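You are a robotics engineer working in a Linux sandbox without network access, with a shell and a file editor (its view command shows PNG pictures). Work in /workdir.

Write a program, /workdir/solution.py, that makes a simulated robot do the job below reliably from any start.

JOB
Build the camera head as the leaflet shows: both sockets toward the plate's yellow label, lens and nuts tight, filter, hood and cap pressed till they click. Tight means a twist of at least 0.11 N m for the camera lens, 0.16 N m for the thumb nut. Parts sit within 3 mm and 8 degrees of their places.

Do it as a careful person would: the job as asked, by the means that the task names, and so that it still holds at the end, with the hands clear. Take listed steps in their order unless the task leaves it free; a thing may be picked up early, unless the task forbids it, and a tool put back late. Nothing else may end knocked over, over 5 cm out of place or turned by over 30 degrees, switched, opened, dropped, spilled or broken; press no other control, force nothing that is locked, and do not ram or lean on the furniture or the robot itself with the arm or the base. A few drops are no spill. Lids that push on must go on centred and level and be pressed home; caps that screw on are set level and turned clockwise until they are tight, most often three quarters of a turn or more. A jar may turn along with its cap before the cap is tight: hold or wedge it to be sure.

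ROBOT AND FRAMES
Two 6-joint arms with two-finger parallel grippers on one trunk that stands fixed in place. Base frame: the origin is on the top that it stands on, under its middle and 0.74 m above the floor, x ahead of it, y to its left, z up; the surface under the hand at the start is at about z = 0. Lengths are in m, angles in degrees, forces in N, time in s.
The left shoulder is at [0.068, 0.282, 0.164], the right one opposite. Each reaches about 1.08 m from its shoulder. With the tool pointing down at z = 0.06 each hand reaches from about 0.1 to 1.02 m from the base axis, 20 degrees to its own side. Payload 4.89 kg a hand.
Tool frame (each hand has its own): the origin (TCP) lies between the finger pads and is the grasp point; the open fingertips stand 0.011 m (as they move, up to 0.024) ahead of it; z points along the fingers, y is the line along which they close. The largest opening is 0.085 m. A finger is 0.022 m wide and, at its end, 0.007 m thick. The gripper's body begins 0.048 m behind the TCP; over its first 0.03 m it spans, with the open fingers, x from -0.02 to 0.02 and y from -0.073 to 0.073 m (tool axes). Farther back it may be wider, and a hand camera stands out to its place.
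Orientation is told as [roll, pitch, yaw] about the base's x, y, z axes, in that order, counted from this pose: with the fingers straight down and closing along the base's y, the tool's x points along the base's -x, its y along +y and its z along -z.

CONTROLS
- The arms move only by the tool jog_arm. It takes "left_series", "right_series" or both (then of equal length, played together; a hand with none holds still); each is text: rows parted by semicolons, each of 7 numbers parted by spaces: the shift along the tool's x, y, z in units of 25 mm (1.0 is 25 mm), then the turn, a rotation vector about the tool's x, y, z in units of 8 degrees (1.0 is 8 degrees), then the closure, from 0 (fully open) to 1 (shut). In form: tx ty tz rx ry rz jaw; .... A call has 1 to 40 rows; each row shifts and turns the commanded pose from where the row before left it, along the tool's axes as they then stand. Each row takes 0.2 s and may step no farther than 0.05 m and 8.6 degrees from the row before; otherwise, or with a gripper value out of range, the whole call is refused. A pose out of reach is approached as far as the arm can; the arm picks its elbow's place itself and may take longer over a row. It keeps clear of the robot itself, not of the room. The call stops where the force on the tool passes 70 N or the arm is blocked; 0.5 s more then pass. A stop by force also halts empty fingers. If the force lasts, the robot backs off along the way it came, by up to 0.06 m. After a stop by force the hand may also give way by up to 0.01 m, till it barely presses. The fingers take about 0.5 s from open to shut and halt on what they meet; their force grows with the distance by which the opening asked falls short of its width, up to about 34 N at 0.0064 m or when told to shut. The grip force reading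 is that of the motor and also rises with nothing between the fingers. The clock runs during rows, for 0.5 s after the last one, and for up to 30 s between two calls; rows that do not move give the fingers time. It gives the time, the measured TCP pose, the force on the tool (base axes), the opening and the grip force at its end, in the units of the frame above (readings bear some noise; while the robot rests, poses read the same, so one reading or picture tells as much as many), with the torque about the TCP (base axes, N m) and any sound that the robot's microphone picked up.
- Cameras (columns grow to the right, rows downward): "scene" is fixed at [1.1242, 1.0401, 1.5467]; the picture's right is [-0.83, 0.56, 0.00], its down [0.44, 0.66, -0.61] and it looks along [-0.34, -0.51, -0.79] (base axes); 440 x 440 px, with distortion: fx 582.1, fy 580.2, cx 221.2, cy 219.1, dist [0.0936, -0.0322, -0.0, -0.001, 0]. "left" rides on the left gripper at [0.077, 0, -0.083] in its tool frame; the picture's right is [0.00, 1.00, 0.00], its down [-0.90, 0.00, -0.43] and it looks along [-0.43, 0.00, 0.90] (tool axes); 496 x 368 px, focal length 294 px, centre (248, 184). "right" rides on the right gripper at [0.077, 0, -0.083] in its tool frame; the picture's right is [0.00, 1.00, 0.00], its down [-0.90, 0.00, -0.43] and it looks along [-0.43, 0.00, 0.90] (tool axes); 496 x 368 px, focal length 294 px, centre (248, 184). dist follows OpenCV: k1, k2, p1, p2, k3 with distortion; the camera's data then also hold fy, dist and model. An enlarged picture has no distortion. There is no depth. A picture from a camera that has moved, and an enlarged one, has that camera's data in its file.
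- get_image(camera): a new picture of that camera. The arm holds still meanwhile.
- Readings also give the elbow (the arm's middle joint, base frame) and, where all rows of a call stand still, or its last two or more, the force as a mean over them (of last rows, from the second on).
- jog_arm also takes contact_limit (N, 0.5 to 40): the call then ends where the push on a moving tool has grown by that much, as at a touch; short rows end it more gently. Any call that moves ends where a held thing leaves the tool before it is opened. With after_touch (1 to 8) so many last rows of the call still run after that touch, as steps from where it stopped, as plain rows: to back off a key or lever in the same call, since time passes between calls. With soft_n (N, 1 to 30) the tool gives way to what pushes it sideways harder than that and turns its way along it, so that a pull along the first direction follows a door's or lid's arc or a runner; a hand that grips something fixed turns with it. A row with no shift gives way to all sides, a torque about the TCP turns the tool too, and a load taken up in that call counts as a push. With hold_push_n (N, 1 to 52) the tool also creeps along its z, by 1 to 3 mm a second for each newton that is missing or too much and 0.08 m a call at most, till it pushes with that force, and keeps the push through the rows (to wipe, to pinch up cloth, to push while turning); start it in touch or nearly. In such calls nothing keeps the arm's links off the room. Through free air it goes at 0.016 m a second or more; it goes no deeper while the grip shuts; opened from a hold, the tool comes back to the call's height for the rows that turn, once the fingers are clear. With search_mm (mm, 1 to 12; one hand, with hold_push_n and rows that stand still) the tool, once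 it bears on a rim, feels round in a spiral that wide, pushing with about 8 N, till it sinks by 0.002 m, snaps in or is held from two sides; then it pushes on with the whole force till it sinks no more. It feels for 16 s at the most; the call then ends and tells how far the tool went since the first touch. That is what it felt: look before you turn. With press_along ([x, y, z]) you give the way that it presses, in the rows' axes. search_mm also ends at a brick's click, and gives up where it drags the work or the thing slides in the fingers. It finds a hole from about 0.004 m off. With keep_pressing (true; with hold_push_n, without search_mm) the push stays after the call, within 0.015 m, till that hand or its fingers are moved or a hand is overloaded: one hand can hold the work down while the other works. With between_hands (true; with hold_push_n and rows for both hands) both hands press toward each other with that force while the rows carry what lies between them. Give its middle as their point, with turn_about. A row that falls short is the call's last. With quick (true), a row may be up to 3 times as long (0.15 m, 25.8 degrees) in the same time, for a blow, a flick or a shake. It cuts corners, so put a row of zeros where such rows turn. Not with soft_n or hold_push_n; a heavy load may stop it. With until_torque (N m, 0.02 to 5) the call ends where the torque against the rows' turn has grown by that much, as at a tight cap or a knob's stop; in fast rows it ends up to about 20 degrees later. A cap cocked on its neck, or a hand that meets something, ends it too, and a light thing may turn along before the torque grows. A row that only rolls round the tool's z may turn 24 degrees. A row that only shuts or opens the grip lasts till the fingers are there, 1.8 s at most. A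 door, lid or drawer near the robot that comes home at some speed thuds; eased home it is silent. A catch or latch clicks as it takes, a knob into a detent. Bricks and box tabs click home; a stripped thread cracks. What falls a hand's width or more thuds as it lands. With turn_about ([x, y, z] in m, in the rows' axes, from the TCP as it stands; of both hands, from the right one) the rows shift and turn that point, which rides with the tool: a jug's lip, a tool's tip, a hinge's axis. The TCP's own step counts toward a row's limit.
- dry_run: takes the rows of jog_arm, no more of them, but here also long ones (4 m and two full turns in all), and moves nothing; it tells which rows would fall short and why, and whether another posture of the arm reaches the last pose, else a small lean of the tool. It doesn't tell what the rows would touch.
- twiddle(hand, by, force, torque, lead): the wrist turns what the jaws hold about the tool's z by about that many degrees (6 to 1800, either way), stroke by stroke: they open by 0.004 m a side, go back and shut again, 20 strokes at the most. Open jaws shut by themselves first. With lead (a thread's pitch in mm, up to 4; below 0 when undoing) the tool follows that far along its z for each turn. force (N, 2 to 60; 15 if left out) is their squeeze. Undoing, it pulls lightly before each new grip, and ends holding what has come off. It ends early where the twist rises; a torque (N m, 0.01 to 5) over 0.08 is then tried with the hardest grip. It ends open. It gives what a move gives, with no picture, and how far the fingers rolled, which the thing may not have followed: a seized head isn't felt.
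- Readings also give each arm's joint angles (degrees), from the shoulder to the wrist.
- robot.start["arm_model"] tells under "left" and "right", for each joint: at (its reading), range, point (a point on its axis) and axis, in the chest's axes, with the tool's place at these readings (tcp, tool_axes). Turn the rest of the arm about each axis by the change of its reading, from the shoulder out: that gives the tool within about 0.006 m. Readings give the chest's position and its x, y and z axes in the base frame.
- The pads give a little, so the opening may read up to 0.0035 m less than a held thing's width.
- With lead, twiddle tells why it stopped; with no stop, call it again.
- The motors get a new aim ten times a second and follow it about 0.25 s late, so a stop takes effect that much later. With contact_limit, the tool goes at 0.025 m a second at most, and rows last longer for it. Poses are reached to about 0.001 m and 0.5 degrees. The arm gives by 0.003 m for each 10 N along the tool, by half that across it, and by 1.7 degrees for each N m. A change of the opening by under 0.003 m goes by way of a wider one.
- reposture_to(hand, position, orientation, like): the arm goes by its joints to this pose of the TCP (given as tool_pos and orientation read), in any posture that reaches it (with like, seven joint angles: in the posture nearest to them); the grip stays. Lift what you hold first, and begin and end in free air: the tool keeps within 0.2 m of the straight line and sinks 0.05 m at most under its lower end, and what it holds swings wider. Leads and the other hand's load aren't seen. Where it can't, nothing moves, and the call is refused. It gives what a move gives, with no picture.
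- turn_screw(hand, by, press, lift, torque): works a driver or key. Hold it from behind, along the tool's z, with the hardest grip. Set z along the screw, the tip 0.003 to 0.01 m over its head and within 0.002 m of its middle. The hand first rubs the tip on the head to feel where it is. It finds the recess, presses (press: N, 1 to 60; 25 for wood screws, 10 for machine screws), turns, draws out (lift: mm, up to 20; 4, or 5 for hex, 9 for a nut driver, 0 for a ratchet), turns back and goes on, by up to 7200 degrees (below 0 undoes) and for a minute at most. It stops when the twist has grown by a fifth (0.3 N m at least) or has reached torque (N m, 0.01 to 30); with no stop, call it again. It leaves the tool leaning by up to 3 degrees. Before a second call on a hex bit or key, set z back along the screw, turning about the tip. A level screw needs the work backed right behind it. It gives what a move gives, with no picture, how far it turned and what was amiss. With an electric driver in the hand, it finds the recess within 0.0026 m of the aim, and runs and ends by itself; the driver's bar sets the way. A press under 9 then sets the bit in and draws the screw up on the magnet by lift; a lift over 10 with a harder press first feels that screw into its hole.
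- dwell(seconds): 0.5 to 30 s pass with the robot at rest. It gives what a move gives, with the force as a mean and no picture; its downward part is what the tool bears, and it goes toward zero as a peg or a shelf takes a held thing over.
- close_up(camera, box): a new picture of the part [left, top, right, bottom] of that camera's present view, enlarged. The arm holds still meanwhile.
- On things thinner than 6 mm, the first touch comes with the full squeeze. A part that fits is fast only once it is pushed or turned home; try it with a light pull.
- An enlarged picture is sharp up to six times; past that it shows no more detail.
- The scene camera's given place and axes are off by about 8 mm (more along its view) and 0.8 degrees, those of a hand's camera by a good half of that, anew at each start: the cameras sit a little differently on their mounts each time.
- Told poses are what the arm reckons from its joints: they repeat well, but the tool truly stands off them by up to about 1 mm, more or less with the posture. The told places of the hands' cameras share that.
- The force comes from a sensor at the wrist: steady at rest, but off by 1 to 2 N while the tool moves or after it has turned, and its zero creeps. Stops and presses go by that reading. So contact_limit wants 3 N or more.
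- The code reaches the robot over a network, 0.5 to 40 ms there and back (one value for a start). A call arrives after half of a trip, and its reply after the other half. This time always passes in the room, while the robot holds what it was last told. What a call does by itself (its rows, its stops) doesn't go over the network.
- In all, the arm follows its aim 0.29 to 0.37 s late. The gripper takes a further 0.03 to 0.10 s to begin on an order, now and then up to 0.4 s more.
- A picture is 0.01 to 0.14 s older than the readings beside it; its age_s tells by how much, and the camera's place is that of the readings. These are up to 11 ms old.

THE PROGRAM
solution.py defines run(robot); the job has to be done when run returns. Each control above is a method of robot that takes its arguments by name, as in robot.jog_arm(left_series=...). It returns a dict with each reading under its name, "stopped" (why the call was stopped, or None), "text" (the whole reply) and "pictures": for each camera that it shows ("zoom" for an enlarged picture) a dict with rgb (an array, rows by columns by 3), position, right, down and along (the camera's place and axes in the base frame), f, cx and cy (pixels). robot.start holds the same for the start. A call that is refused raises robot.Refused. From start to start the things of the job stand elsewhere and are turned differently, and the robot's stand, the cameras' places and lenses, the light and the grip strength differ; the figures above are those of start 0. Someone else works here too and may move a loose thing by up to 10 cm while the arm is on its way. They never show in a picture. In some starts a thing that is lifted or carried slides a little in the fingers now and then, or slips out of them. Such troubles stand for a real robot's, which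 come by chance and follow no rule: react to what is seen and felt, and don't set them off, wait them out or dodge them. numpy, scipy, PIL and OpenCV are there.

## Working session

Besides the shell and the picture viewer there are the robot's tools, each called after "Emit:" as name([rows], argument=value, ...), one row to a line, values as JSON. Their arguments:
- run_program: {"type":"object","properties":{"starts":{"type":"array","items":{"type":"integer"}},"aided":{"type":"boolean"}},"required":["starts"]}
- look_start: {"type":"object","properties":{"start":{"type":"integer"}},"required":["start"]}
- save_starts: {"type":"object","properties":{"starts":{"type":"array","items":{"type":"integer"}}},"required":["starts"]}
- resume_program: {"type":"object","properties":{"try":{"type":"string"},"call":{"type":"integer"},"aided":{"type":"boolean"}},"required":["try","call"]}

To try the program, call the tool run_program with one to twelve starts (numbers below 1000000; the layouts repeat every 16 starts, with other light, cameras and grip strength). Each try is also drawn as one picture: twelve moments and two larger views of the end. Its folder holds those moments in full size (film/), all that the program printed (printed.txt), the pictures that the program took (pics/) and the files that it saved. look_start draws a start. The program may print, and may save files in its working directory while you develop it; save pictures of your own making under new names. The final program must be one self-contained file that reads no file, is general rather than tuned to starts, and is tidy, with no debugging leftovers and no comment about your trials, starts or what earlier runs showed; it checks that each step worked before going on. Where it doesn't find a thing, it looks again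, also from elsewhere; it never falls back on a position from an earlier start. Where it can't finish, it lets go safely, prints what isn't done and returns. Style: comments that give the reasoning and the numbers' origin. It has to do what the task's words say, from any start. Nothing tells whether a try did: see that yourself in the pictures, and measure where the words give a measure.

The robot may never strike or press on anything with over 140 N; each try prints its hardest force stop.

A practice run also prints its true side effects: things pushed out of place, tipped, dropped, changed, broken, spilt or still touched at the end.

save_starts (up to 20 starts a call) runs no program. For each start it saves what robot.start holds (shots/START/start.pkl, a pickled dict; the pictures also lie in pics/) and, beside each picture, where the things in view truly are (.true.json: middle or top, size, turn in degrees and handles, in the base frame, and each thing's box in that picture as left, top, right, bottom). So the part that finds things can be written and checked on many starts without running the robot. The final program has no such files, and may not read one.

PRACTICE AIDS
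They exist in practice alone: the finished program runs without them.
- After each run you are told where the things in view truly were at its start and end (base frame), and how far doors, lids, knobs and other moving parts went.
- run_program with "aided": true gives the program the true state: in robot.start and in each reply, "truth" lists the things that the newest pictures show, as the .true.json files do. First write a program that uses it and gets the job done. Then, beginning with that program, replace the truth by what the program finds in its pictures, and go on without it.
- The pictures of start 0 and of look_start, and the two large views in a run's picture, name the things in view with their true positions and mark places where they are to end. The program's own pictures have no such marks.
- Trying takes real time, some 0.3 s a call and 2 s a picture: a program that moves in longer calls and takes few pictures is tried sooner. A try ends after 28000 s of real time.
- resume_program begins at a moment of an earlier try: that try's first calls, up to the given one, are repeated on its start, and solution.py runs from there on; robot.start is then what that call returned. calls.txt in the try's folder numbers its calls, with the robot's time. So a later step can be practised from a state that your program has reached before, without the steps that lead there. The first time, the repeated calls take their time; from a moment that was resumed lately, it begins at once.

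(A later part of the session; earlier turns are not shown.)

```bash
cd /workdir && cat dev/xlib.py dev/x2.py dev/x3.py; cat dev/det1.py; cat dev/geo5.py; cat dev/vis0.py
```

```text
def truth(r,name): return [t for t in r['truth'] if t['name']==name]
def show(h,tag,r=None):
    p=h.pose
    extra=[l for l in (r['text'].split('\n') if r else []) if not l.startswith(('t:','left_','right_','chest','left j','right j'))]
    print(f"[{h.robot._n}] {tag}: t={h.readings['t']} p={(p.p/MM).round(1).tolist()} o={h.read('orientation').tolist()} F={h.read('ft_force').tolist()} M={h.read('torque').tolist()} w={h.opening/MM:.1f} g={h.read('finger_force')}",' | '.join(extra)[:400])
def jawfor(w): return float(np.clip(1-w/85,0,1))
def tr(h,name):
    r=h.robot.get_image(camera='scene')
    print('   truth',[(t['centre'],t['yaw'],t['tilt'],t['foot_top_z']) for t in truth(r,name)])
def pick(h,part,pose,yaw,off=np.zeros(3),gap=14,safe=0.19):
    z=part.tips*MM+tip_ahead(part.width*MM)
    g=pose(off)+z*UP
    p=h.pose;p.p[2]=max(p.p[2],safe)
    h.move(p,tool([*g[:2],safe],yaw),tool(g+UP*0.06,yaw),jaw=jawfor(part.width+gap))
    top=pose.p+UP*part.height*MM*.7
    v=h.look(top,(2*part.radius+22+part.height*.5)*MM)
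    f=search(v,part.zones,pose.p,0.012,0.5*MM)
    new,share=fit_pose([v],part.outline,Pose(f[0][1],pose.R),(3,3,.1,.05,.05,5 if part.marks else .01))
    print(part.name,'search',round(f[0][0],2),'fit',(new.p/MM).round(2),round(new.yaw,2),round(share,2),'moved',((new.p-pose.p)/MM).round(1))
    if part.marks: yaw+=new.yaw-pose.yaw
    g=new(off)+z*UP
    r=h.move(tool(g+UP*0.04,yaw),tool(g,yaw),step=0.012);show(h,'down',r)
    r=h.still(4,jaw=1);show(h,'shut',r)
    held=h.pose.inv()@new
    inhand(h,part,held)
    r=h.move(tool([*g[:2],safe+ (0.05 if part is TUBE else 0)],yaw),step=0.03);show(h,'lift',r)
    return held
def inhand(h,part,held):
    pose=h.pose@held
    v=h.look(pose.p+UP*part.height*MM*.6,(2*part.radius+14+part.height*.5)*MM)
    new,share=fit_pose([v],part.outline,pose,(2,2,2,2,2,3 if part.marks else .01))
    d=pose.inv()@new
    print('   inhand',part.name,(d.p/MM).round(2),Rotation.from_matrix(d.R).as_rotvec(degrees=True).round(2),round(share,2),'held',(held.p/MM).round(2))
    return h.pose.inv()@new
def carry(h,part,held,target,yaw,above):
    # target: the part's foot pose
    R=tool([0,0,0],yaw).R
    g=Pose(target.p-R@held.p,R)
    z=max(h.pose.p[2],0.15+held.p[2])
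    h.move(Pose([*h.pose.p[:2],z],h.pose.R),Pose([*g.p[:2],z],R),g.shifted(UP*above),step=0.03)
    inhand(h,part,held)
    show(h,'over');print('   aim',(g.p/MM).round(1))
    return g
def lower(h,g,depth=0.002,limit=4):
    r=h.move(g.shifted(-UP*depth),step=0.002,contact_limit=limit);show(h,'lower',r)
    print('   foot over seat',((h.pose.p-g.p)/MM).round(2))
def release(h,part,gap=10,up=0.19):
    r=h.still(3,jaw=jawfor(part.width+gap));show(h,'open',r)
    p=h.pose;p.p[2]=max(up,p.p[2]+0.04);r=h.move(p,step=0.02)

def setup(robot):
    rd=dict(robot.start)
    L=Hand(robot,'left',rd);R=Hand(robot,'right',rd)
    for h,c in((L,[-1.39,3.24,3.26,.088,.149,-.004]),(R,[-2.69,.78,12.38,-.363,-.187,.251])):
        h.mount=Pose().nudged(np.array(c)*[MM,MM,MM,.017453,.017453,.017453]);h.jaw=jawfor(h.opening/MM)
    return L,R,upright([.51217,.09787,0],-9.43)

def truth(r,name): return [t for t in r['truth'] if t['name']==name]
def show(h,tag,r=None):
    p=h.pose
    extra=[l for l in (r['text'].split('\n') if r else []) if not l.startswith(('t:','left_','right_','chest','left j','right j'))]
    print(f"[{h.robot._n}] {tag}: t={h.readings['t']} p={(p.p/MM).round(1).tolist()} o={h.read('orientation').tolist()} F={h.read('ft_force').tolist()} M={h.read('torque').tolist()} w={h.opening/MM:.1f} g={h.read('finger_force')}",' | '.join(extra)[:400])
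def jawfor(w): return float(np.clip(1-w/85,0,1))
def tr(h,name):
    r=h.robot.get_image(camera='scene')
    print('   truth',[(t['centre'],t['yaw'],t['tilt'],t['foot_top_z']) for t in truth(r,name)])
def pick(h,part,pose,yaw,off=np.zeros(3),gap=14,safe=0.19):
    z=part.tips*MM+tip_ahead(part.width*MM)
    g=pose(off)+z*UP
    p=h.pose;p.p[2]=max(p.p[2],safe)
    h.move(p,tool([*g[:2],safe],yaw),tool(g+UP*0.06,yaw),jaw=jawfor(part.width+gap))
    top=pose.p+UP*part.height*MM*.7
    v=h.look(top,(2*part.radius+22+part.height*.5)*MM)
    f=search(v,part.zones,pose.p,0.012,0.5*MM)
    new,share=fit_pose([v],part.outline,Pose(f[0][1],pose.R),(3,3,.1,.05,.05,5 if part.marks else .01))
    print(part.name,'search',round(f[0][0],2),'fit',(new.p/MM).round(2),round(new.yaw,2),round(share,2),'moved',((new.p-pose.p)/MM).round(1))
    if part.marks: yaw+=new.yaw-pose.yaw
    g=new(off)+z*UP
    r=h.move(tool(g+UP*0.04,yaw),tool(g,yaw),step=0.012);show(h,'down',r)
    r=h.still(4,jaw=1);show(h,'shut',r)
    held=h.pose.inv()@new
    inhand(h,part,held)
    r=h.move(tool([*g[:2],safe+ (0.05 if part is TUBE else 0)],yaw),step=0.03);show(h,'lift',r)
    return held
def inhand(h,part,held):
    pose=h.pose@held
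    v=h.look(pose.p+UP*part.height*MM*.6,(2*part.radius+14+part.height*.5)*MM)
    new,share=fit_pose([v],part.outline,pose,(2,2,2,2,2,3 if part.marks else .01))
    d=pose.inv()@new
    print('   inhand',part.name,(d.p/MM).round(2),Rotation.from_matrix(d.R).as_rotvec(degrees=True).round(2),round(share,2),'held',(held.p/MM).round(2))
    return h.pose.inv()@new
def carry(h,part,held,target,yaw,above):
    # target: the part's foot pose
    R=tool([0,0,0],yaw).R
    g=Pose(target.p-R@held.p,R)
    z=max(h.pose.p[2],0.15+held.p[2])
    h.move(Pose([*h.pose.p[:2],z],h.pose.R),Pose([*g.p[:2],z],R),g.shifted(UP*above),step=0.03)
    inhand(h,part,held)
    show(h,'over');print('   aim',(g.p/MM).round(1))
    return g
def lower(h,g,depth=0.002,limit=4):
    r=h.move(g.shifted(-UP*depth),step=0.002,contact_limit=limit);show(h,'lower',r)
    print('   foot over seat',((h.pose.p-g.p)/MM).round(2))
def release(h,part,gap=10,up=0.19):
    r=h.still(3,jaw=jawfor(part.width+gap));show(h,'open',r)
    p=h.pose;p.p[2]=max(up,p.p[2]+0.04);r=h.move(p,step=0.02)
def run(robot):
    S=robot.start;rd=dict(S)
    L=Hand(robot,'left',rd);R=Hand(robot,'right',rd)
    for h,c in((L,[-1.39,3.24,3.26,.088,.149,-.004]),(R,[-2.69,.78,12.38,-.363,-.187,.251])):
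        h.mount=Pose().nudged(np.array(c)*[MM,MM,MM,.017453,.017453,.017453])
    plate=upright([.51217,.09787,0],-9.43)
    L.move(tool([0.52,0.42,0.30]))
    R.move(tool([0.52,-0.1,0.25]));R.look()
    cam=upright([.47686,-.04281,0],9.24)
    held=pick(R,CAMERA,cam,9.24,gap=20)
    yaw=plate.yaw+R.yaw_of(R.pose)-(R.pose@held).yaw
    g=carry(R,CAMERA,held,upright(plate.p+UP*0.014),yaw,0.022)
    R.look(plate.p+UP*.03,0.17)
    lower(R,g);release(R,CAMERA);tr(R,'inspection camera')
    held=pick(R,LENS,upright([.49277,-.1266,0]),0)
    g=carry(R,LENS,held,upright(plate.p+UP*0.057),plate.yaw,0.025)
    R.look(plate.p+UP*.062,0.08)
    lower(R,g);tr(R,'camera lens')
    r=R.still(3,hold_push_n=4);show(R,'push',r)
    for k in range(3):
        r=R.call('twiddle',hand='right',by=720,force=15,torque=0.14,lead=0.8);show(R,'twiddle',r);print({k:v for k,v in r.items() if not k.startswith(('left_','right_','chest','truth','text'))})
        tr(R,'camera lens')
        if r['stopped']: break
    R.jaw=jawfor(R.opening/MM)
    release(R,LENS)
    held=pick(R,FILTER,upright([.47712,-.22581,0]),0)
    g=carry(R,FILTER,held,upright(plate.p+UP*0.097),plate.yaw,0.025)
    R.look(plate.p+UP*.102,0.07)
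    lower(R,g,0.004);tr(R,'lens filter')
    for F in (8,16,24,32):
        r=R.still(4,hold_push_n=F);show(R,f'push{F}',r)
    release(R,FILTER);tr(R,'lens filter')
    R.look(plate.p+UP*.1,0.1)
def run(robot):
    L,R,plate=setup(robot)
    R.move(tool([0.47,-0.25,0.22]));R.look()
    L.move(tool([0.55,0.3,0.2]));L.look()
    for k,(p,y) in enumerate((([.5695,.2279,0],-60),([.516,.239,0],60))):
        held=pick(L,LASER,upright(p),0 if k==0 else -20,gap=12)
        g=carry(L,LASER,held,upright(plate(CUPS[k])+UP*.014),plate.yaw+y,0.03)
        L.look(plate(CUPS[k])+UP*.03,0.09)
        lower(L,g);release(L,LASER)
    tr(L,'line laser')
    L.move(tool([0.47,0.38,0.2]))
    for k in range(3):
        held=pick(R,TUBE,upright([.4001,-.224+.055*k,.008]),90 if k==0 else 0,gap=12)
        t=plate(STUDS[k])
        g=carry(R,TUBE,held,upright(t+UP*.131),plate.yaw+[60,0,-60][k],0.012)
        R.look(t+UP*.135,0.04)
        lower(R,g,0.012)
        g=g.shifted(UP*(.014-.131))
        r=R.move(g.shifted(UP*.004),step=0.01,contact_limit=6);show(R,'slide',r)
        lower(R,g);release(R,TUBE)
    tr(R,'spacer tube')
    R.move(tool([0.5,-0.25,0.22]))
    for part,pose,nm in((RING,upright([.41184,.31912,0],1.4),'ring light'),(DIFFUSER,upright([.41882,.5122,0],18.1),'diffuser ring')):
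        held=pick(L,part,pose,pose.yaw+30,off=0.0421*heading(120),gap=14)
        print('   weight',L.call('dwell',seconds=1)['left_ft_force'],L.read('torque'))
        held=inhand(L,part,held);tr(L,nm)
        yaw=plate.yaw+L.yaw_of(L.pose)-(L.pose@held).yaw
        g=carry(L,part,held,upright(plate.p+UP*part.seat*MM),yaw,0.141-part.seat*MM)
        L.look()
        lower(L,g,limit=5);tr(L,nm);release(L,part,gap=5);tr(L,nm)
    held=pick(L,NUT,upright([.53896,.40151,0]),0,gap=14)
    t=plate(STUDS[0])
    g=carry(L,NUT,held,upright(t+UP*.131),plate.yaw+90,0.012)
    L.look(t+UP*.135,0.06)
    lower(L,g,0.008);tr(L,'thumb nut')
import sys,json,pickle,time;sys.path.insert(0,'src');sys.path.insert(0,'dev')
from a_vision import *
Z={
'head plate':[(14,68,78,'-mat'),(14,30,50,'pale'),(14,70,78,'pale'),(0,84,92,'mat')],
'inspection camera':[(42,19,22,'blue'),(48,14,17,'-mat'),(48,0,12,'-blue'),(42,32,36,'-blue')],
'camera lens':[(45,13.5,17,'black'),(45,0,12,'-mat'),(45,0,12,'-red'),(45,0,12,'-black'),(42,20,24,'-black')],
'lens filter':[(11,17,19,'red'),(16,14,16,'dark'),(16,0,12,'-mat'),(11,21.5,25,'-red')],
'lens hood':[(32,18,21,'black'),(32,0,15,'dark'),(32,0,15,'-blue'),(32,23,27,'-black'),(32,18,21,'grey')],
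'lens cap':[(12,0,23,'red'),(12,0,23,'-dark'),(12,20,24,'red'),(12,27,31,'-red')],
'spacer tube':[(91,0,7.5,'black'),(91,9.5,13,'-black'),(8,10,16,'white')],
'line laser':[(46,0,2.5,'red'),(46,4.5,7,'dark'),(46,4.5,9,'-red')],
'thumb nut':[(14,5,11,'pale'),(14,0,2.5,'dark'),(14,14,18,'mat')],
'ring light':[(18,37,49,'white'),(18,50.5,53,'dark'),(18,0,25,'-white'),(18,33,35,'dark')],
'diffuser ring':[(9,34,52,'white'),(9,0,29,'mat'),(9,55,60,'-white'),(9,49,52,'white'),(9,34,36,'white'),(9,55,60,'-black')],
}
import collections
st=collections.defaultdict(lambda:([],[]))
for s in range(16):
    S=pickle.load(open(f'shots/{s}/start.pkl','rb'))
    T=json.load(open(f'shots/{s}/pics/000_scene.true.json'))['things']
    for side in('left','right'):
        p=S['pictures'][side];g=mat_balance(p['rgb']);v=View(p,g)
        for nm,z in Z.items():
            tr=[np.array(t['centre']) for t in T if t['name']==nm]
            f=search(v,z,np.array([.53,.12,0]),np.array([.2,.5]),0.002 if z[0][2]>30 else 0.001)
            R=max(q[2] for q in z)*MM
            for t in tr:
                ring=np.array([t+R*heading(a) for a in range(0,360,45)]);ring[:,2]=z[0][0]*MM
                if v.inside(v.pixels(ring),8).all():
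                    sc=[a for a,b in f if np.linalg.norm((b-t)[:2])<0.025]
                    st[nm][0].append((round(max(sc+[0]),2),s,side[0]))
            sc=[(round(a,2),s,side[0],b[:2].round(2).tolist()) for a,b in f if min(np.linalg.norm((b-t)[:2]) for t in tr)>0.025]
            st[nm][1].extend(sc)
for nm,(a,b) in st.items():
    print(nm,len(a),'med',np.median([x[0] for x in a]) if a else None,'low',sorted(a)[:4],'\n    false',sorted(b)[::-1][:4])
import sys,json,glob;sys.path.insert(0,'dev')
exec(open('src/a_vision.py').read()+open('src/b_parts.py').read()+open('src/c_hand.py').read())
from vis0 import load,sheet
def mk(c): return Pose().nudged(np.array(c)*[MM,MM,MM,.017453,.017453,.017453])
ML=mk([-1.39,3.24,3.26,.088,.149,-.004]);MR=mk([-2.69,.78,12.38,-.363,-.187,.251])
def pads(w,t=6.4,L=37.5,x=11):
    tip=tip_ahead(w*MM)/MM;o=[]
    for s in(1,-1):
        y0,y1=sorted((s*w/2,s*(w/2+t)))
        c=np.array([[x,y0,tip-L],[x,y1,tip-L],[x,y1,tip],[x,y0,tip],[x,y0,tip-L]])
        for a,b,n in zip(c,c[1:],(4,14,4,14)): o.append(line(a,b,ANY if n==4 else ANY,n,face=np.array([1.,0,0])))
    return np.vstack(o)
def draw(v,pose,o,sc=2):
    im=cv2.resize(np.clip(v.image,0,255).astype(np.uint8),None,fx=sc,fy=sc,interpolation=cv2.INTER_CUBIC)
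    for u,w in (v.pixels(pose(o[:,:3]))+.5)*sc-.5:
        if 0<=u<im.shape[1]-1 and 0<=w<im.shape[0]-1: cv2.circle(im,(int(round(u*8)),int(round(w*8))),9,(255,0,255),-1,cv2.LINE_AA,3)
    return im
if __name__=='__main__':
  out=[]
  for f,M,w in [('runs/005_start14/pics/142_right.png',MR,85.1),('runs/005_start14/pics/145_right.png',MR,0),('runs/008_start14/pics/050_zoom.png',MR,38.9),('runs/008_start14/pics/009_zoom.png',MR,43.9),('runs/005_start14/pics/027_zoom.png',ML,85.1),('runs/005_start14/pics/000_left.png',ML,85.1)]:
    p=load(f);v=View(p,np.ones(3),M);T=v.told@HAND_CAMERA.inv()
    o=pads(w)
    x,sh=fit_edges([v],lambda e:o,lambda x,v:(T@Pose(x[:3]),v.camera),[2*MM]*3,(2,1,.5,.4))
    print(f,(x/MM).round(2),round(sh,2));out.append(draw(v,T@Pose(x[:3]),o,1.5))
  sheet(out[:4],2)
import numpy as np, cv2, json, glob
from PIL import Image
from scipy.spatial.transform import Rotation as Rot
from scipy.optimize import least_squares
from scipy.ndimage import map_coordinates, gaussian_filter1d
def load(f):
    d=json.load(open(f[:-4]+'.json')); d={k:(np.array(v) if isinstance(v,list) else v) for k,v in d.items()}
    d['rgb']=np.array(Image.open(f).convert('RGB')); d['name']=f; return d
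def pose(pic,c):
    R=np.stack([pic['right'],pic['down'],pic['along']],1)
    u,_,vt=np.linalg.svd(R);R=u@vt
    return pic['position']+R@c[:3], R@Rot.from_rotvec(c[3:6]).as_matrix()
def proj(pic,c,X):
    p,R=pose(pic,c); d=(X-p)@R
    return np.stack([pic['cx']-.5+pic['f']*d[...,0]/d[...,2],pic['cy']-.5+pic['f']*d[...,1]/d[...,2]],-1)
def ortho(pic,c,ctr,yaw,z,half,res):
    g=np.arange(-half,half+res/2,res)
    U,V=np.meshgrid(g,g,indexing='ij')
    cs,sn=np.cos(yaw),np.sin(yaw)
    X=np.stack([ctr[0]+cs*U-sn*V,ctr[1]+sn*U+cs*V,np.full_like(U,z)],-1)
    uv=proj(pic,c,X).astype(np.float32)
    return cv2.remap(pic['rgb'],uv[...,0],uv[...,1],cv2.INTER_CUBIC)
def circle(c,r,z,n=48,a0=0,a1=360):
    a=np.radians(a0+(a1-a0)*(np.arange(n)+.5)/n)
    return np.stack([c[0]+r*np.cos(a),c[1]+r*np.sin(a),z+0*a,-np.sin(a),np.cos(a),0*a],1)
def seg(a,b,n,m=0.12):
    a=np.array(a,float);b=np.array(b,float);t=np.linspace(m,1-m,n)[:,None]
    return np.hstack([a+(b-a)*t,np.tile((b-a)/np.linalg.norm(b-a),(n,1))])
def rect(u0,u1,v0,v1,z,nu,nv):
    return np.vstack([seg([u0,v0,z],[u1,v0,z],nu),seg([u1,v0,z],[u1,v1,z],nv),seg([u1,v1,z],[u0,v1,z],nu),seg([u0,v1,z],[u0,v0,z],nv)])
def place(M,x,y,yaw,z=0):
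    R=Rot.from_rotvec([0,0,yaw]).as_matrix()
    return np.hstack([M[:,:3]@R.T+[x,y,z],M[:,3:6]@R.T])
def edges(pic,c,M,w,thr=6,near=True):
    img=pic['rgb'].astype(np.float32)
    uv=proj(pic,c,M[:,:3]); t=proj(pic,c,M[:,:3]+1e-4*M[:,3:6])-uv
    t/=np.linalg.norm(t,axis=1)[:,None]+1e-12; n=np.stack([t[:,1],-t[:,0]],1)
    s=np.arange(-w-2,w+2.01,0.5)
    pr=0
    for k in (-1,0,1):
        P=(uv[:,None]+s[None,:,None]*n[:,None]+k*t[:,None]).astype(np.float32)
        pr=pr+cv2.remap(img,P[...,0],P[...,1],cv2.INTER_LINEAR,borderMode=cv2.BORDER_REPLICATE)/3
    g=np.linalg.norm(gaussian_filter1d(pr,1.2,axis=1,order=1)*2,axis=2)
    gw=g*np.exp(-.5*(s/(w*0.8))**2) if near else g
    pk=np.zeros_like(g,bool);pk[:,1:-1]=(g[:,1:-1]>=g[:,2:])&(g[:,1:-1]>g[:,:-2]);pk[:,:4]=0;pk[:,-4:]=0
    i=np.clip(np.argmax(gw*pk,1),1,len(s)-2);j=np.arange(len(i))
    a,b,cc=g[j,i-1],g[j,i],g[j,i+1]
    off=s[i]+0.5*np.clip(0.5*(a-cc)/(a-2*b+cc-1e-9),-1,1)
    H,W=img.shape[:2]
    ok=pk[j,i]&(b>thr)&(uv[:,0]>3)&(uv[:,0]<W-4)&(uv[:,1]>3)&(uv[:,1]<H-4)
    return uv+off[:,None]*n,n,ok
def bundle(pics,model,par,free,widths,camkey=lambda p:'c',verbose=True):
    """par: dict name->value ; model(par,pic)->points ; cams are par[camkey+'0'..'5']"""
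    par=dict(par)
    cam=lambda q,p:np.array([q[camkey(p)+str(i)] for i in range(6)])*[1e-3,1e-3,1e-3,.01745,.01745,.01745]
    for w in widths:
        obs=[edges(p,cam(par,p),model(par,p),w) for p in pics]
        def res(x):
            q=dict(par);q.update(zip(free,x))
            return np.concatenate([(((proj(p,cam(q,p),model(q,p)[:,:3])-o[0])*o[1]).sum(1))[o[2]] for p,o in zip(pics,obs)])
        r=least_squares(res,[par[k] for k in free],loss='cauchy',f_scale=max(0.3,w/6),diff_step=None,max_nfev=12)
        par.update(zip(free,r.x))
        if verbose: print(w,len(r.fun),'med',np.median(abs(r.fun)).round(3),'inl',(abs(r.fun)<1).mean().round(2))
    return par,cam
def draw(pic,c,M,sc=2):
    im=cv2.resize(pic['rgb'],None,fx=sc,fy=sc,interpolation=cv2.INTER_CUBIC)
    for u,v in (proj(pic,c,M[:,:3])+.5)*sc-.5:
        if 0<=u<im.shape[1]-1 and 0<=v<im.shape[0]-1: cv2.circle(im,(int(round(u*8)),int(round(v*8))),8,(255,0,255),-1,cv2.LINE_AA,3)
    return im
def sheet(ims,cols,out='/workdir/dev/m.png'):
    h=max(i.shape[0] for i in ims);w=max(i.shape[1] for i in ims)
    W=np.zeros((h*((len(ims)+cols-1)//cols),w*cols,3),np.uint8)
    for k,i in enumerate(ims): W[k//cols*h:k//cols*h+i.shape[0],k%cols*w:k%cols*w+i.shape[1]]=i
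    Image.fromarray(W).save(out)
LUM=np.array([1,1,1])/3.;YEL=np.array([.5,.5,-1]);GRN=np.array([-1,1.3,-.3]);ANY=np.zeros(3);RED=np.array([1,-.5,-.5]);BLU=np.array([-1,0,1.])
def tag(M,w): return np.hstack([M,np.tile(w,(len(M),1))])
def place(M,x,y,yaw,z=0):
    R=Rot.from_rotvec([0,0,yaw]).as_matrix()
    return np.hstack([M[:,:3]@R.T+[x,y,z],M[:,3:6]@R.T,M[:,6:]])
def edges(pic,c,M,w,thr=4,near=True):
    # weights: inside (left of the tangent, seen from above) minus outside is positive
    img=pic['rgb'].astype(np.float32)
    uv=proj(pic,c,M[:,:3]); t=proj(pic,c,M[:,:3]+1e-4*M[:,3:6])-uv
    t/=np.linalg.norm(t,axis=1)[:,None]+1e-12; n=np.stack([t[:,1],-t[:,0]],1)
    s=np.arange(-w-2,w+2.01,0.5)
    pr=0
    for k in (-1,0,1):
        P=(uv[:,None]+s[None,:,None]*n[:,None]+k*t[:,None]).astype(np.float32)
        pr=pr+cv2.remap(img,P[...,0],P[...,1],cv2.INTER_LINEAR,borderMode=cv2.BORDER_REPLICATE)/3
    G=gaussian_filter1d(pr,1.2,axis=1,order=1)*2
    W=M[:,6:9]
    g=np.where(np.abs(W).sum(1)[:,None]>0,(G*W[:,None]).sum(2),np.linalg.norm(G,axis=2))
    gw=g*np.exp(-.5*(s/(w*0.8))**2) if near else g
    pk=np.zeros_like(g,bool);pk[:,1:-1]=(g[:,1:-1]>=g[:,2:])&(g[:,1:-1]>g[:,:-2]);pk[:,:4]=0;pk[:,-4:]=0
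    i=np.clip(np.argmax(gw*pk,1),1,len(s)-2);j=np.arange(len(i))
    a,b,cc=g[j,i-1],g[j,i],g[j,i+1]
    off=s[i]+0.5*np.clip(0.5*(a-cc)/(a-2*b+cc-1e-9),-1,1)
    H,W=img.shape[:2]
    ok=pk[j,i]&(b>thr)&(uv[:,0]>3)&(uv[:,0]<W-4)&(uv[:,1]>3)&(uv[:,1]<H-4)
    return uv+off[:,None]*n,n,ok
```

```bash
cd /workdir && cat runs/009_start14/printed.txt | cut -c1-260 | tail -50; tail -30 runs/009_start14/calls.txt | cut -c1-160; ls runs/009_start14 runs/009_start14/film; cat dev/mont.py
```

```text
[69] lower: t=285.9 p=[534.3, 38.5, 205.7] o=[0.1, 0.0, -69.6] F=[-0.4, -0.5, -0.2] M=[0.09, -0.06, 0.02] w=15.8 g=22.4 
   foot over seat [ -0.04  -0.06 -12.26]
[70] slide: t=290.6 p=[534.6, 38.8, 104.3] o=[0.0, 0.0, -69.1] F=[0.7, 0.0, -0.3] M=[-0.03, 0.12, -0.01] w=15.8 g=21.6 
[71] lower: t=292.2 p=[534.2, 38.3, 100.9] o=[0.1, 0.0, -69.6] F=[-0.5, -0.1, 0.6] M=[0.04, -0.07, 0.0] w=15.8 g=21.5 stopped in row 3 (right hand): the force on the tool changed by as much as was asked; the commanded pose now lies on the row's line, as far al
   foot over seat [-0.14 -0.26 -0.06]
[72] open: t=293.6 p=[534.3, 38.3, 100.9] o=[-0.3, -0.2, -69.6] F=[0.0, -0.1, -0.4] M=[0.01, -0.01, -0.01] w=26.1 g=0.0 
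   truth [([0.552, 0.145, 0.056], 50.0, 0, [0.014, 0.097]), ([0.45, 0.108, 0.056], 81.0, 0, [0.014, 0.097]), ([0.534, 0.038, 0.056], 21.0, 0, [0.014, 0.097])]
ring light search 0.95 fit [ 4.1171e+02  3.1938e+02 -1.3000e-01] 1.31 0.81 moved [-0.1  0.3 -0.1]
[78] down: t=302.2 p=[390.1, 355.1, 35.6] o=[0.1, 0.1, 31.4] F=[-0.4, -0.7, -0.3] M=[0.08, -0.06, 0.01] w=34.0 g=0.1 
[79] shut: t=303.8 p=[390.2, 355.2, 35.8] o=[0.2, 0.1, 31.4] F=[-0.5, -0.3, 0.5] M=[0.22, -0.04, 0.06] w=21.1 g=21.7 
   inhand ring light [-0.06  1.05 -0.42] [-0.01  0.24  0.16] 0.71 held [  0.24 -41.9   35.79]
[81] lift: t=305.7 p=[388.9, 356.1, 189.1] o=[0.0, 0.1, 31.4] F=[-0.4, -0.8, -3.0] M=[0.19, 0.02, 0.02] w=21.1 g=21.8 
   weight [-0.3, -0.4, -2.8] [0.13 0.03 0.  ]
   inhand ring light [-0.23  1.07 -0.28] [0.01 0.22 0.15] 0.72 held [  0.24 -41.9   35.79]
   truth [([0.411, 0.32, 0.163], 91.0, 0, [0.153, 0.172])]
   inhand ring light [-0.12 -0.06 -0.39] [ 0.01 -0.01  0.  ] 0.7 held [ -0.1  -40.86  36.07]
[86] over: t=310.1 p=[497.2, 135.3, 178.7] o=[-0.3, 0.0, 20.3] F=[-1.1, -0.8, -2.1] M=[0.19, -0.1, 0.04] w=21.1 g=21.7 
   aim [497.8 136.1 133.1]
[88] lower: t=315.7 p=[497.4, 135.6, 132.8] o=[-0.1, -0.1, 20.6] F=[0.8, 1.0, -2.5] M=[0.06, 0.05, 0.08] w=21.1 g=21.9 stopped in row 24 (left hand): the force on the tool changed by as much as was asked; the commanded pose now lies on the row's line, as far a
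   foot over seat [-0.36 -0.5  -0.27]
   truth [([0.513, 0.096, 0.106], 81.0, 0, [0.097, 0.115])]
[90] open: t=317.0 p=[496.9, 134.8, 132.9] o=[-0.1, -0.1, 20.6] F=[0.4, 0.5, -0.5] M=[-0.08, 0.05, -0.01] w=24.8 g=0.0 
   truth [([0.513, 0.096, 0.106], 81.0, 0, [0.097, 0.115])]
diffuser search 0.91 fit [ 4.1850e+02  5.1213e+02 -2.1000e-01] 17.96 0.88 moved [-0.3 -0.1 -0.2]
[95] down: t=324.0 p=[387.9, 540.1, 25.1] o=[0.2, 0.0, 48.0] F=[1.3, 0.4, -0.8] M=[-0.04, 0.17, -0.03] w=34.0 g=0.1 
[96] shut: t=325.7 p=[387.8, 540.2, 25.2] o=[-0.3, 0.0, 48.0] F=[0.8, 0.8, -0.2] M=[-0.07, 0.14, -0.03] w=21.1 g=21.7 
   inhand diffuser [ 0.62  0.99 -0.63] [-0.1  -0.29  0.43] 0.74 held [  0.32 -41.47  25.63]
[98] lift: t=327.5 p=[387.1, 539.6, 190.3] o=[0.2, -0.3, 47.9] F=[1.1, 1.4, -1.1] M=[-0.16, 0.15, -0.04] w=21.1 g=21.4 
   weight [1.4, 1.2, -1.2] [-0.14  0.18 -0.06]
   inhand diffuser [ 0.84  0.82 -0.5 ] [-0.11 -0.34  0.56] 0.7 held [  0.32 -41.47  25.63]
   truth [([0.409, 0.508, 0.169], 108.0, 0, [0.164, 0.174])]
   inhand diffuser [-1.04 -0.46 -1.02] [ 1.12 -0.5  -1.85] 0.38 held [ -0.82 -41.17  26.13]
[103] over: t=332.9 p=[497.7, 136.3, 168.2] o=[-0.2, 0.2, 20.2] F=[0.2, 0.0, -0.9] M=[0.03, 0.04, 0.01] w=20.8 g=21.8 
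   aim [497.3 136.3 141.1]
[105] lower: t=335.3 p=[497.9, 136.8, 156.4] o=[-0.4, 0.1, 20.3] F=[-0.2, 0.5, 0.5] M=[-0.09, -0.08, -0.01] w=20.8 g=21.8 stopped in row 9 (left hand): the force on the tool changed by as much as was asked; the commanded pose now lies on the row's line, as far
   foot over seat [ 0.62  0.53 15.27]
   truth [([0.502, 0.099, 0.135], 77.0, 0, [0.131, 0.14])]
[107] open: t=337.2 p=[497.9, 136.8, 156.4] o=[-0.4, 0.1, 19.8] F=[-0.3, 0.1, 0.1] M=[-0.03, -0.04, -0.01] w=25.1 g=0.1 
   truth [([0.502, 0.099, 0.135], 77.0, 0, [0.131, 0.14])]
nut search 0.99 fit [ 5.3922e+02  4.0184e+02 -5.0000e-02] -0.0 0.96 moved [ 0.3  0.3 -0. ]
[112] down: t=343.4 p=[539.3, 401.5, 27.6] o=[-0.2, -0.1, -0.1] F=[-0.6, -0.8, 0.5] M=[0.11, -0.08, 0.02] w=39.3 g=0.0 
[113] shut: t=345.0 p=[539.2, 401.5, 27.4] o=[-0.2, -0.1, -0.1] F=[-0.4, -1.0, 0.4] M=[0.13, -0.03, 0.01] w=25.1 g=22.2 
   inhand nut [-0.06  0.95  0.78] [2.28 0.45 0.  ] 0.74 held [2.000e-02 4.300e-01 2.745e+01]
[115] lift: t=346.9 p=[538.9, 401.7, 189.5] o=[0.2, 0.1, -0.1] F=[-0.6, -0.5, -0.2] M=[0.07, -0.08, 0.0] w=24.8 g=22.0 
   inhand nut [-1.06  0.18 -3.11] [ 0.32  0.89 -0.  ] 0.57 held [2.000e-02 4.300e-01 2.745e+01]
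[117] over: t=350.1 p=[552.8, 146.4, 173.4] o=[0.1, 0.2, 80.8] F=[1.3, 2.8, 4.8] M=[-0.24, 0.24, -0.08] w=24.8 g=21.9 
   aim [552.6 146.5 158.4]
[119] lower: t=351.2 p=[552.8, 146.2, 173.5] o=[0.1, 0.2, 80.8] F=[0.2, 0.5, 1.2] M=[-0.04, 0.03, 0.0] w=24.8 g=22.1 stopped in row 3 (left hand): the force on the tool changed by as much as was asked; the commanded pose now lies on the row's line, as far alon
   foot over seat [ 0.19 -0.28 15.05]
   truth [([0.552, 0.146, 0.147], 141.0, 2, [0.139, 0.155]), ([0.65, 0.322, 0.007], 93.0, 0, [0.0, 0.014]), ([0.587, 0.35, 0.007], 91.0, 0, [0.0, 0.014])]
145 318.2 s jog_arm
146 318.2 s get_image
147 322.1 s jog_arm
148 322.1 s close_up
149 324.0 s jog_arm
150 325.7 s jog_arm
151 325.7 s close_up
152 327.5 s jog_arm
153 329.0 s dwell
154 329.1 s close_up
155 329.1 s get_image
156 332.9 s jog_arm
157 332.9 s close_up
158 333.0 s get_image
159 335.3 s jog_arm
160 335.4 s get_image
161 337.2 s jog_arm
162 338.4 s jog_arm
163 338.4 s get_image
164 341.5 s jog_arm
165 341.5 s close_up
166 343.4 s jog_arm
167 345.0 s jog_arm
168 345.0 s close_up
169 346.9 s jog_arm
170 350.1 s jog_arm
171 350.1 s close_up
172 350.1 s close_up
173 351.2 s jog_arm
174 351.2 s get_image
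runs/009_start14:
calls.txt
film
film.png
pics
printed.txt
solution.py

runs/009_start14/film:
00_0s.png
01_19s.png
02_33s.png
03_152s.png
04_180s.png
05_201s.png
06_236s.png
07_263s.png
08_295s.png
09_318s.png
10_335s.png
11_351s.png
import sys,glob
from PIL import Image, ImageDraw
cols=int(sys.argv[1]); sc=float(sys.argv[2])
fs=sys.argv[3:]
ims=[Image.open(f).convert('RGB') for f in fs]
ims=[i.resize((int(i.width*sc),int(i.height*sc)),Image.LANCZOS) for i in ims]
w=max(i.width for i in ims);h=max(i.height for i in ims)
W=Image.new('RGB',(w*cols,h*((len(ims)+cols-1)//cols)))
d=ImageDraw.Draw(W)
for k,i in enumerate(ims):
    W.paste(i,((k%cols)*w,(k//cols)*h)); d.text(((k%cols)*w+3,(k//cols)*h+3),fs[k].split('/')[-1][:-4],fill=(255,255,0))
W.save('/workdir/dev/m.png')
```

View /workdir/start0/pics/000_scene.png

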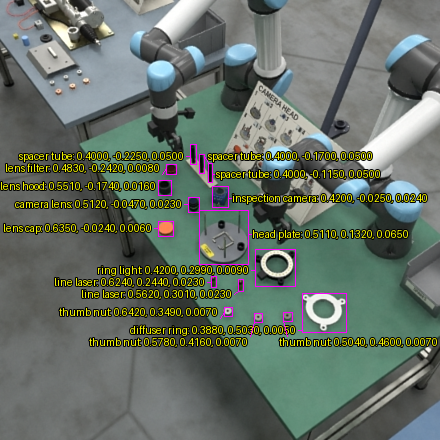

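```bash
cd /workdir && ls runs/008_start14/pics/*.png | xargs -n1 basename | tr '\n' ' '; echo; ls runs/009_start14/pics/*.png | xargs -n1 basename | tr '\n' ' '
```

```text
000_left.png 000_right.png 000_scene.png 003_right.png 005_zoom.png 009_zoom.png 013_zoom.png 014_zoom.png 019_scene.png 021_zoom.png 025_zoom.png 028_zoom.png 029_zoom.png 032_scene.png 036_scene.png 039_scene.png 042_scene.png 046_zoom.png 050_zoom.png 053_zoom.png 054_zoom.png 057_scene.png 065_scene.png 066_zoom.png 
067_zoom.png 069_right.png 071_left.png 073_zoom.png 077_zoom.png 080_zoom.png 081_zoom.png 087_zoom.png 090_zoom.png 094_zoom.png 095_zoom.png 099_scene.png 102_zoom.png 105_zoom.png 109_zoom.png 110_zoom.png 118_zoom.png 121_zoom.png 124_zoom.png 125_zoom.png 133_zoom.png 137_zoom.png 140_zoom.png 141_zoom.png 148_scene.png 151_zoom.png 154_zoom.png 157_zoom.png 158_scene.png 160_zoom.png 161_left.png 163_scene.png 166_scene.png 168_zoom.png 171_zoom.png 174_zoom.png 175_scene.png 177_zoom.png 178_left.png 180_scene.png 183_scene.png 185_zoom.png 188_zoom.png 191_zoom.png 192_zoom.png 194_scene.png 
```

```bash
cd /workdir && A=runs/008_start14/pics; B=runs/009_start14/pics; python3 dev/mont.py 4 0.75 $A/009_zoom.png $A/013_zoom.png $A/021_zoom.png $A/025_zoom.png $A/028_zoom.png $A/046_zoom.png $A/050_zoom.png $A/053_zoom.png $B/077_zoom.png $B/105_zoom.png $B/157_zoom.png $B/174_zoom.png $B/177_zoom.png $B/185_zoom.png $B/188_zoom.png $B/191_zoom.png
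```

```text
(no output)
```

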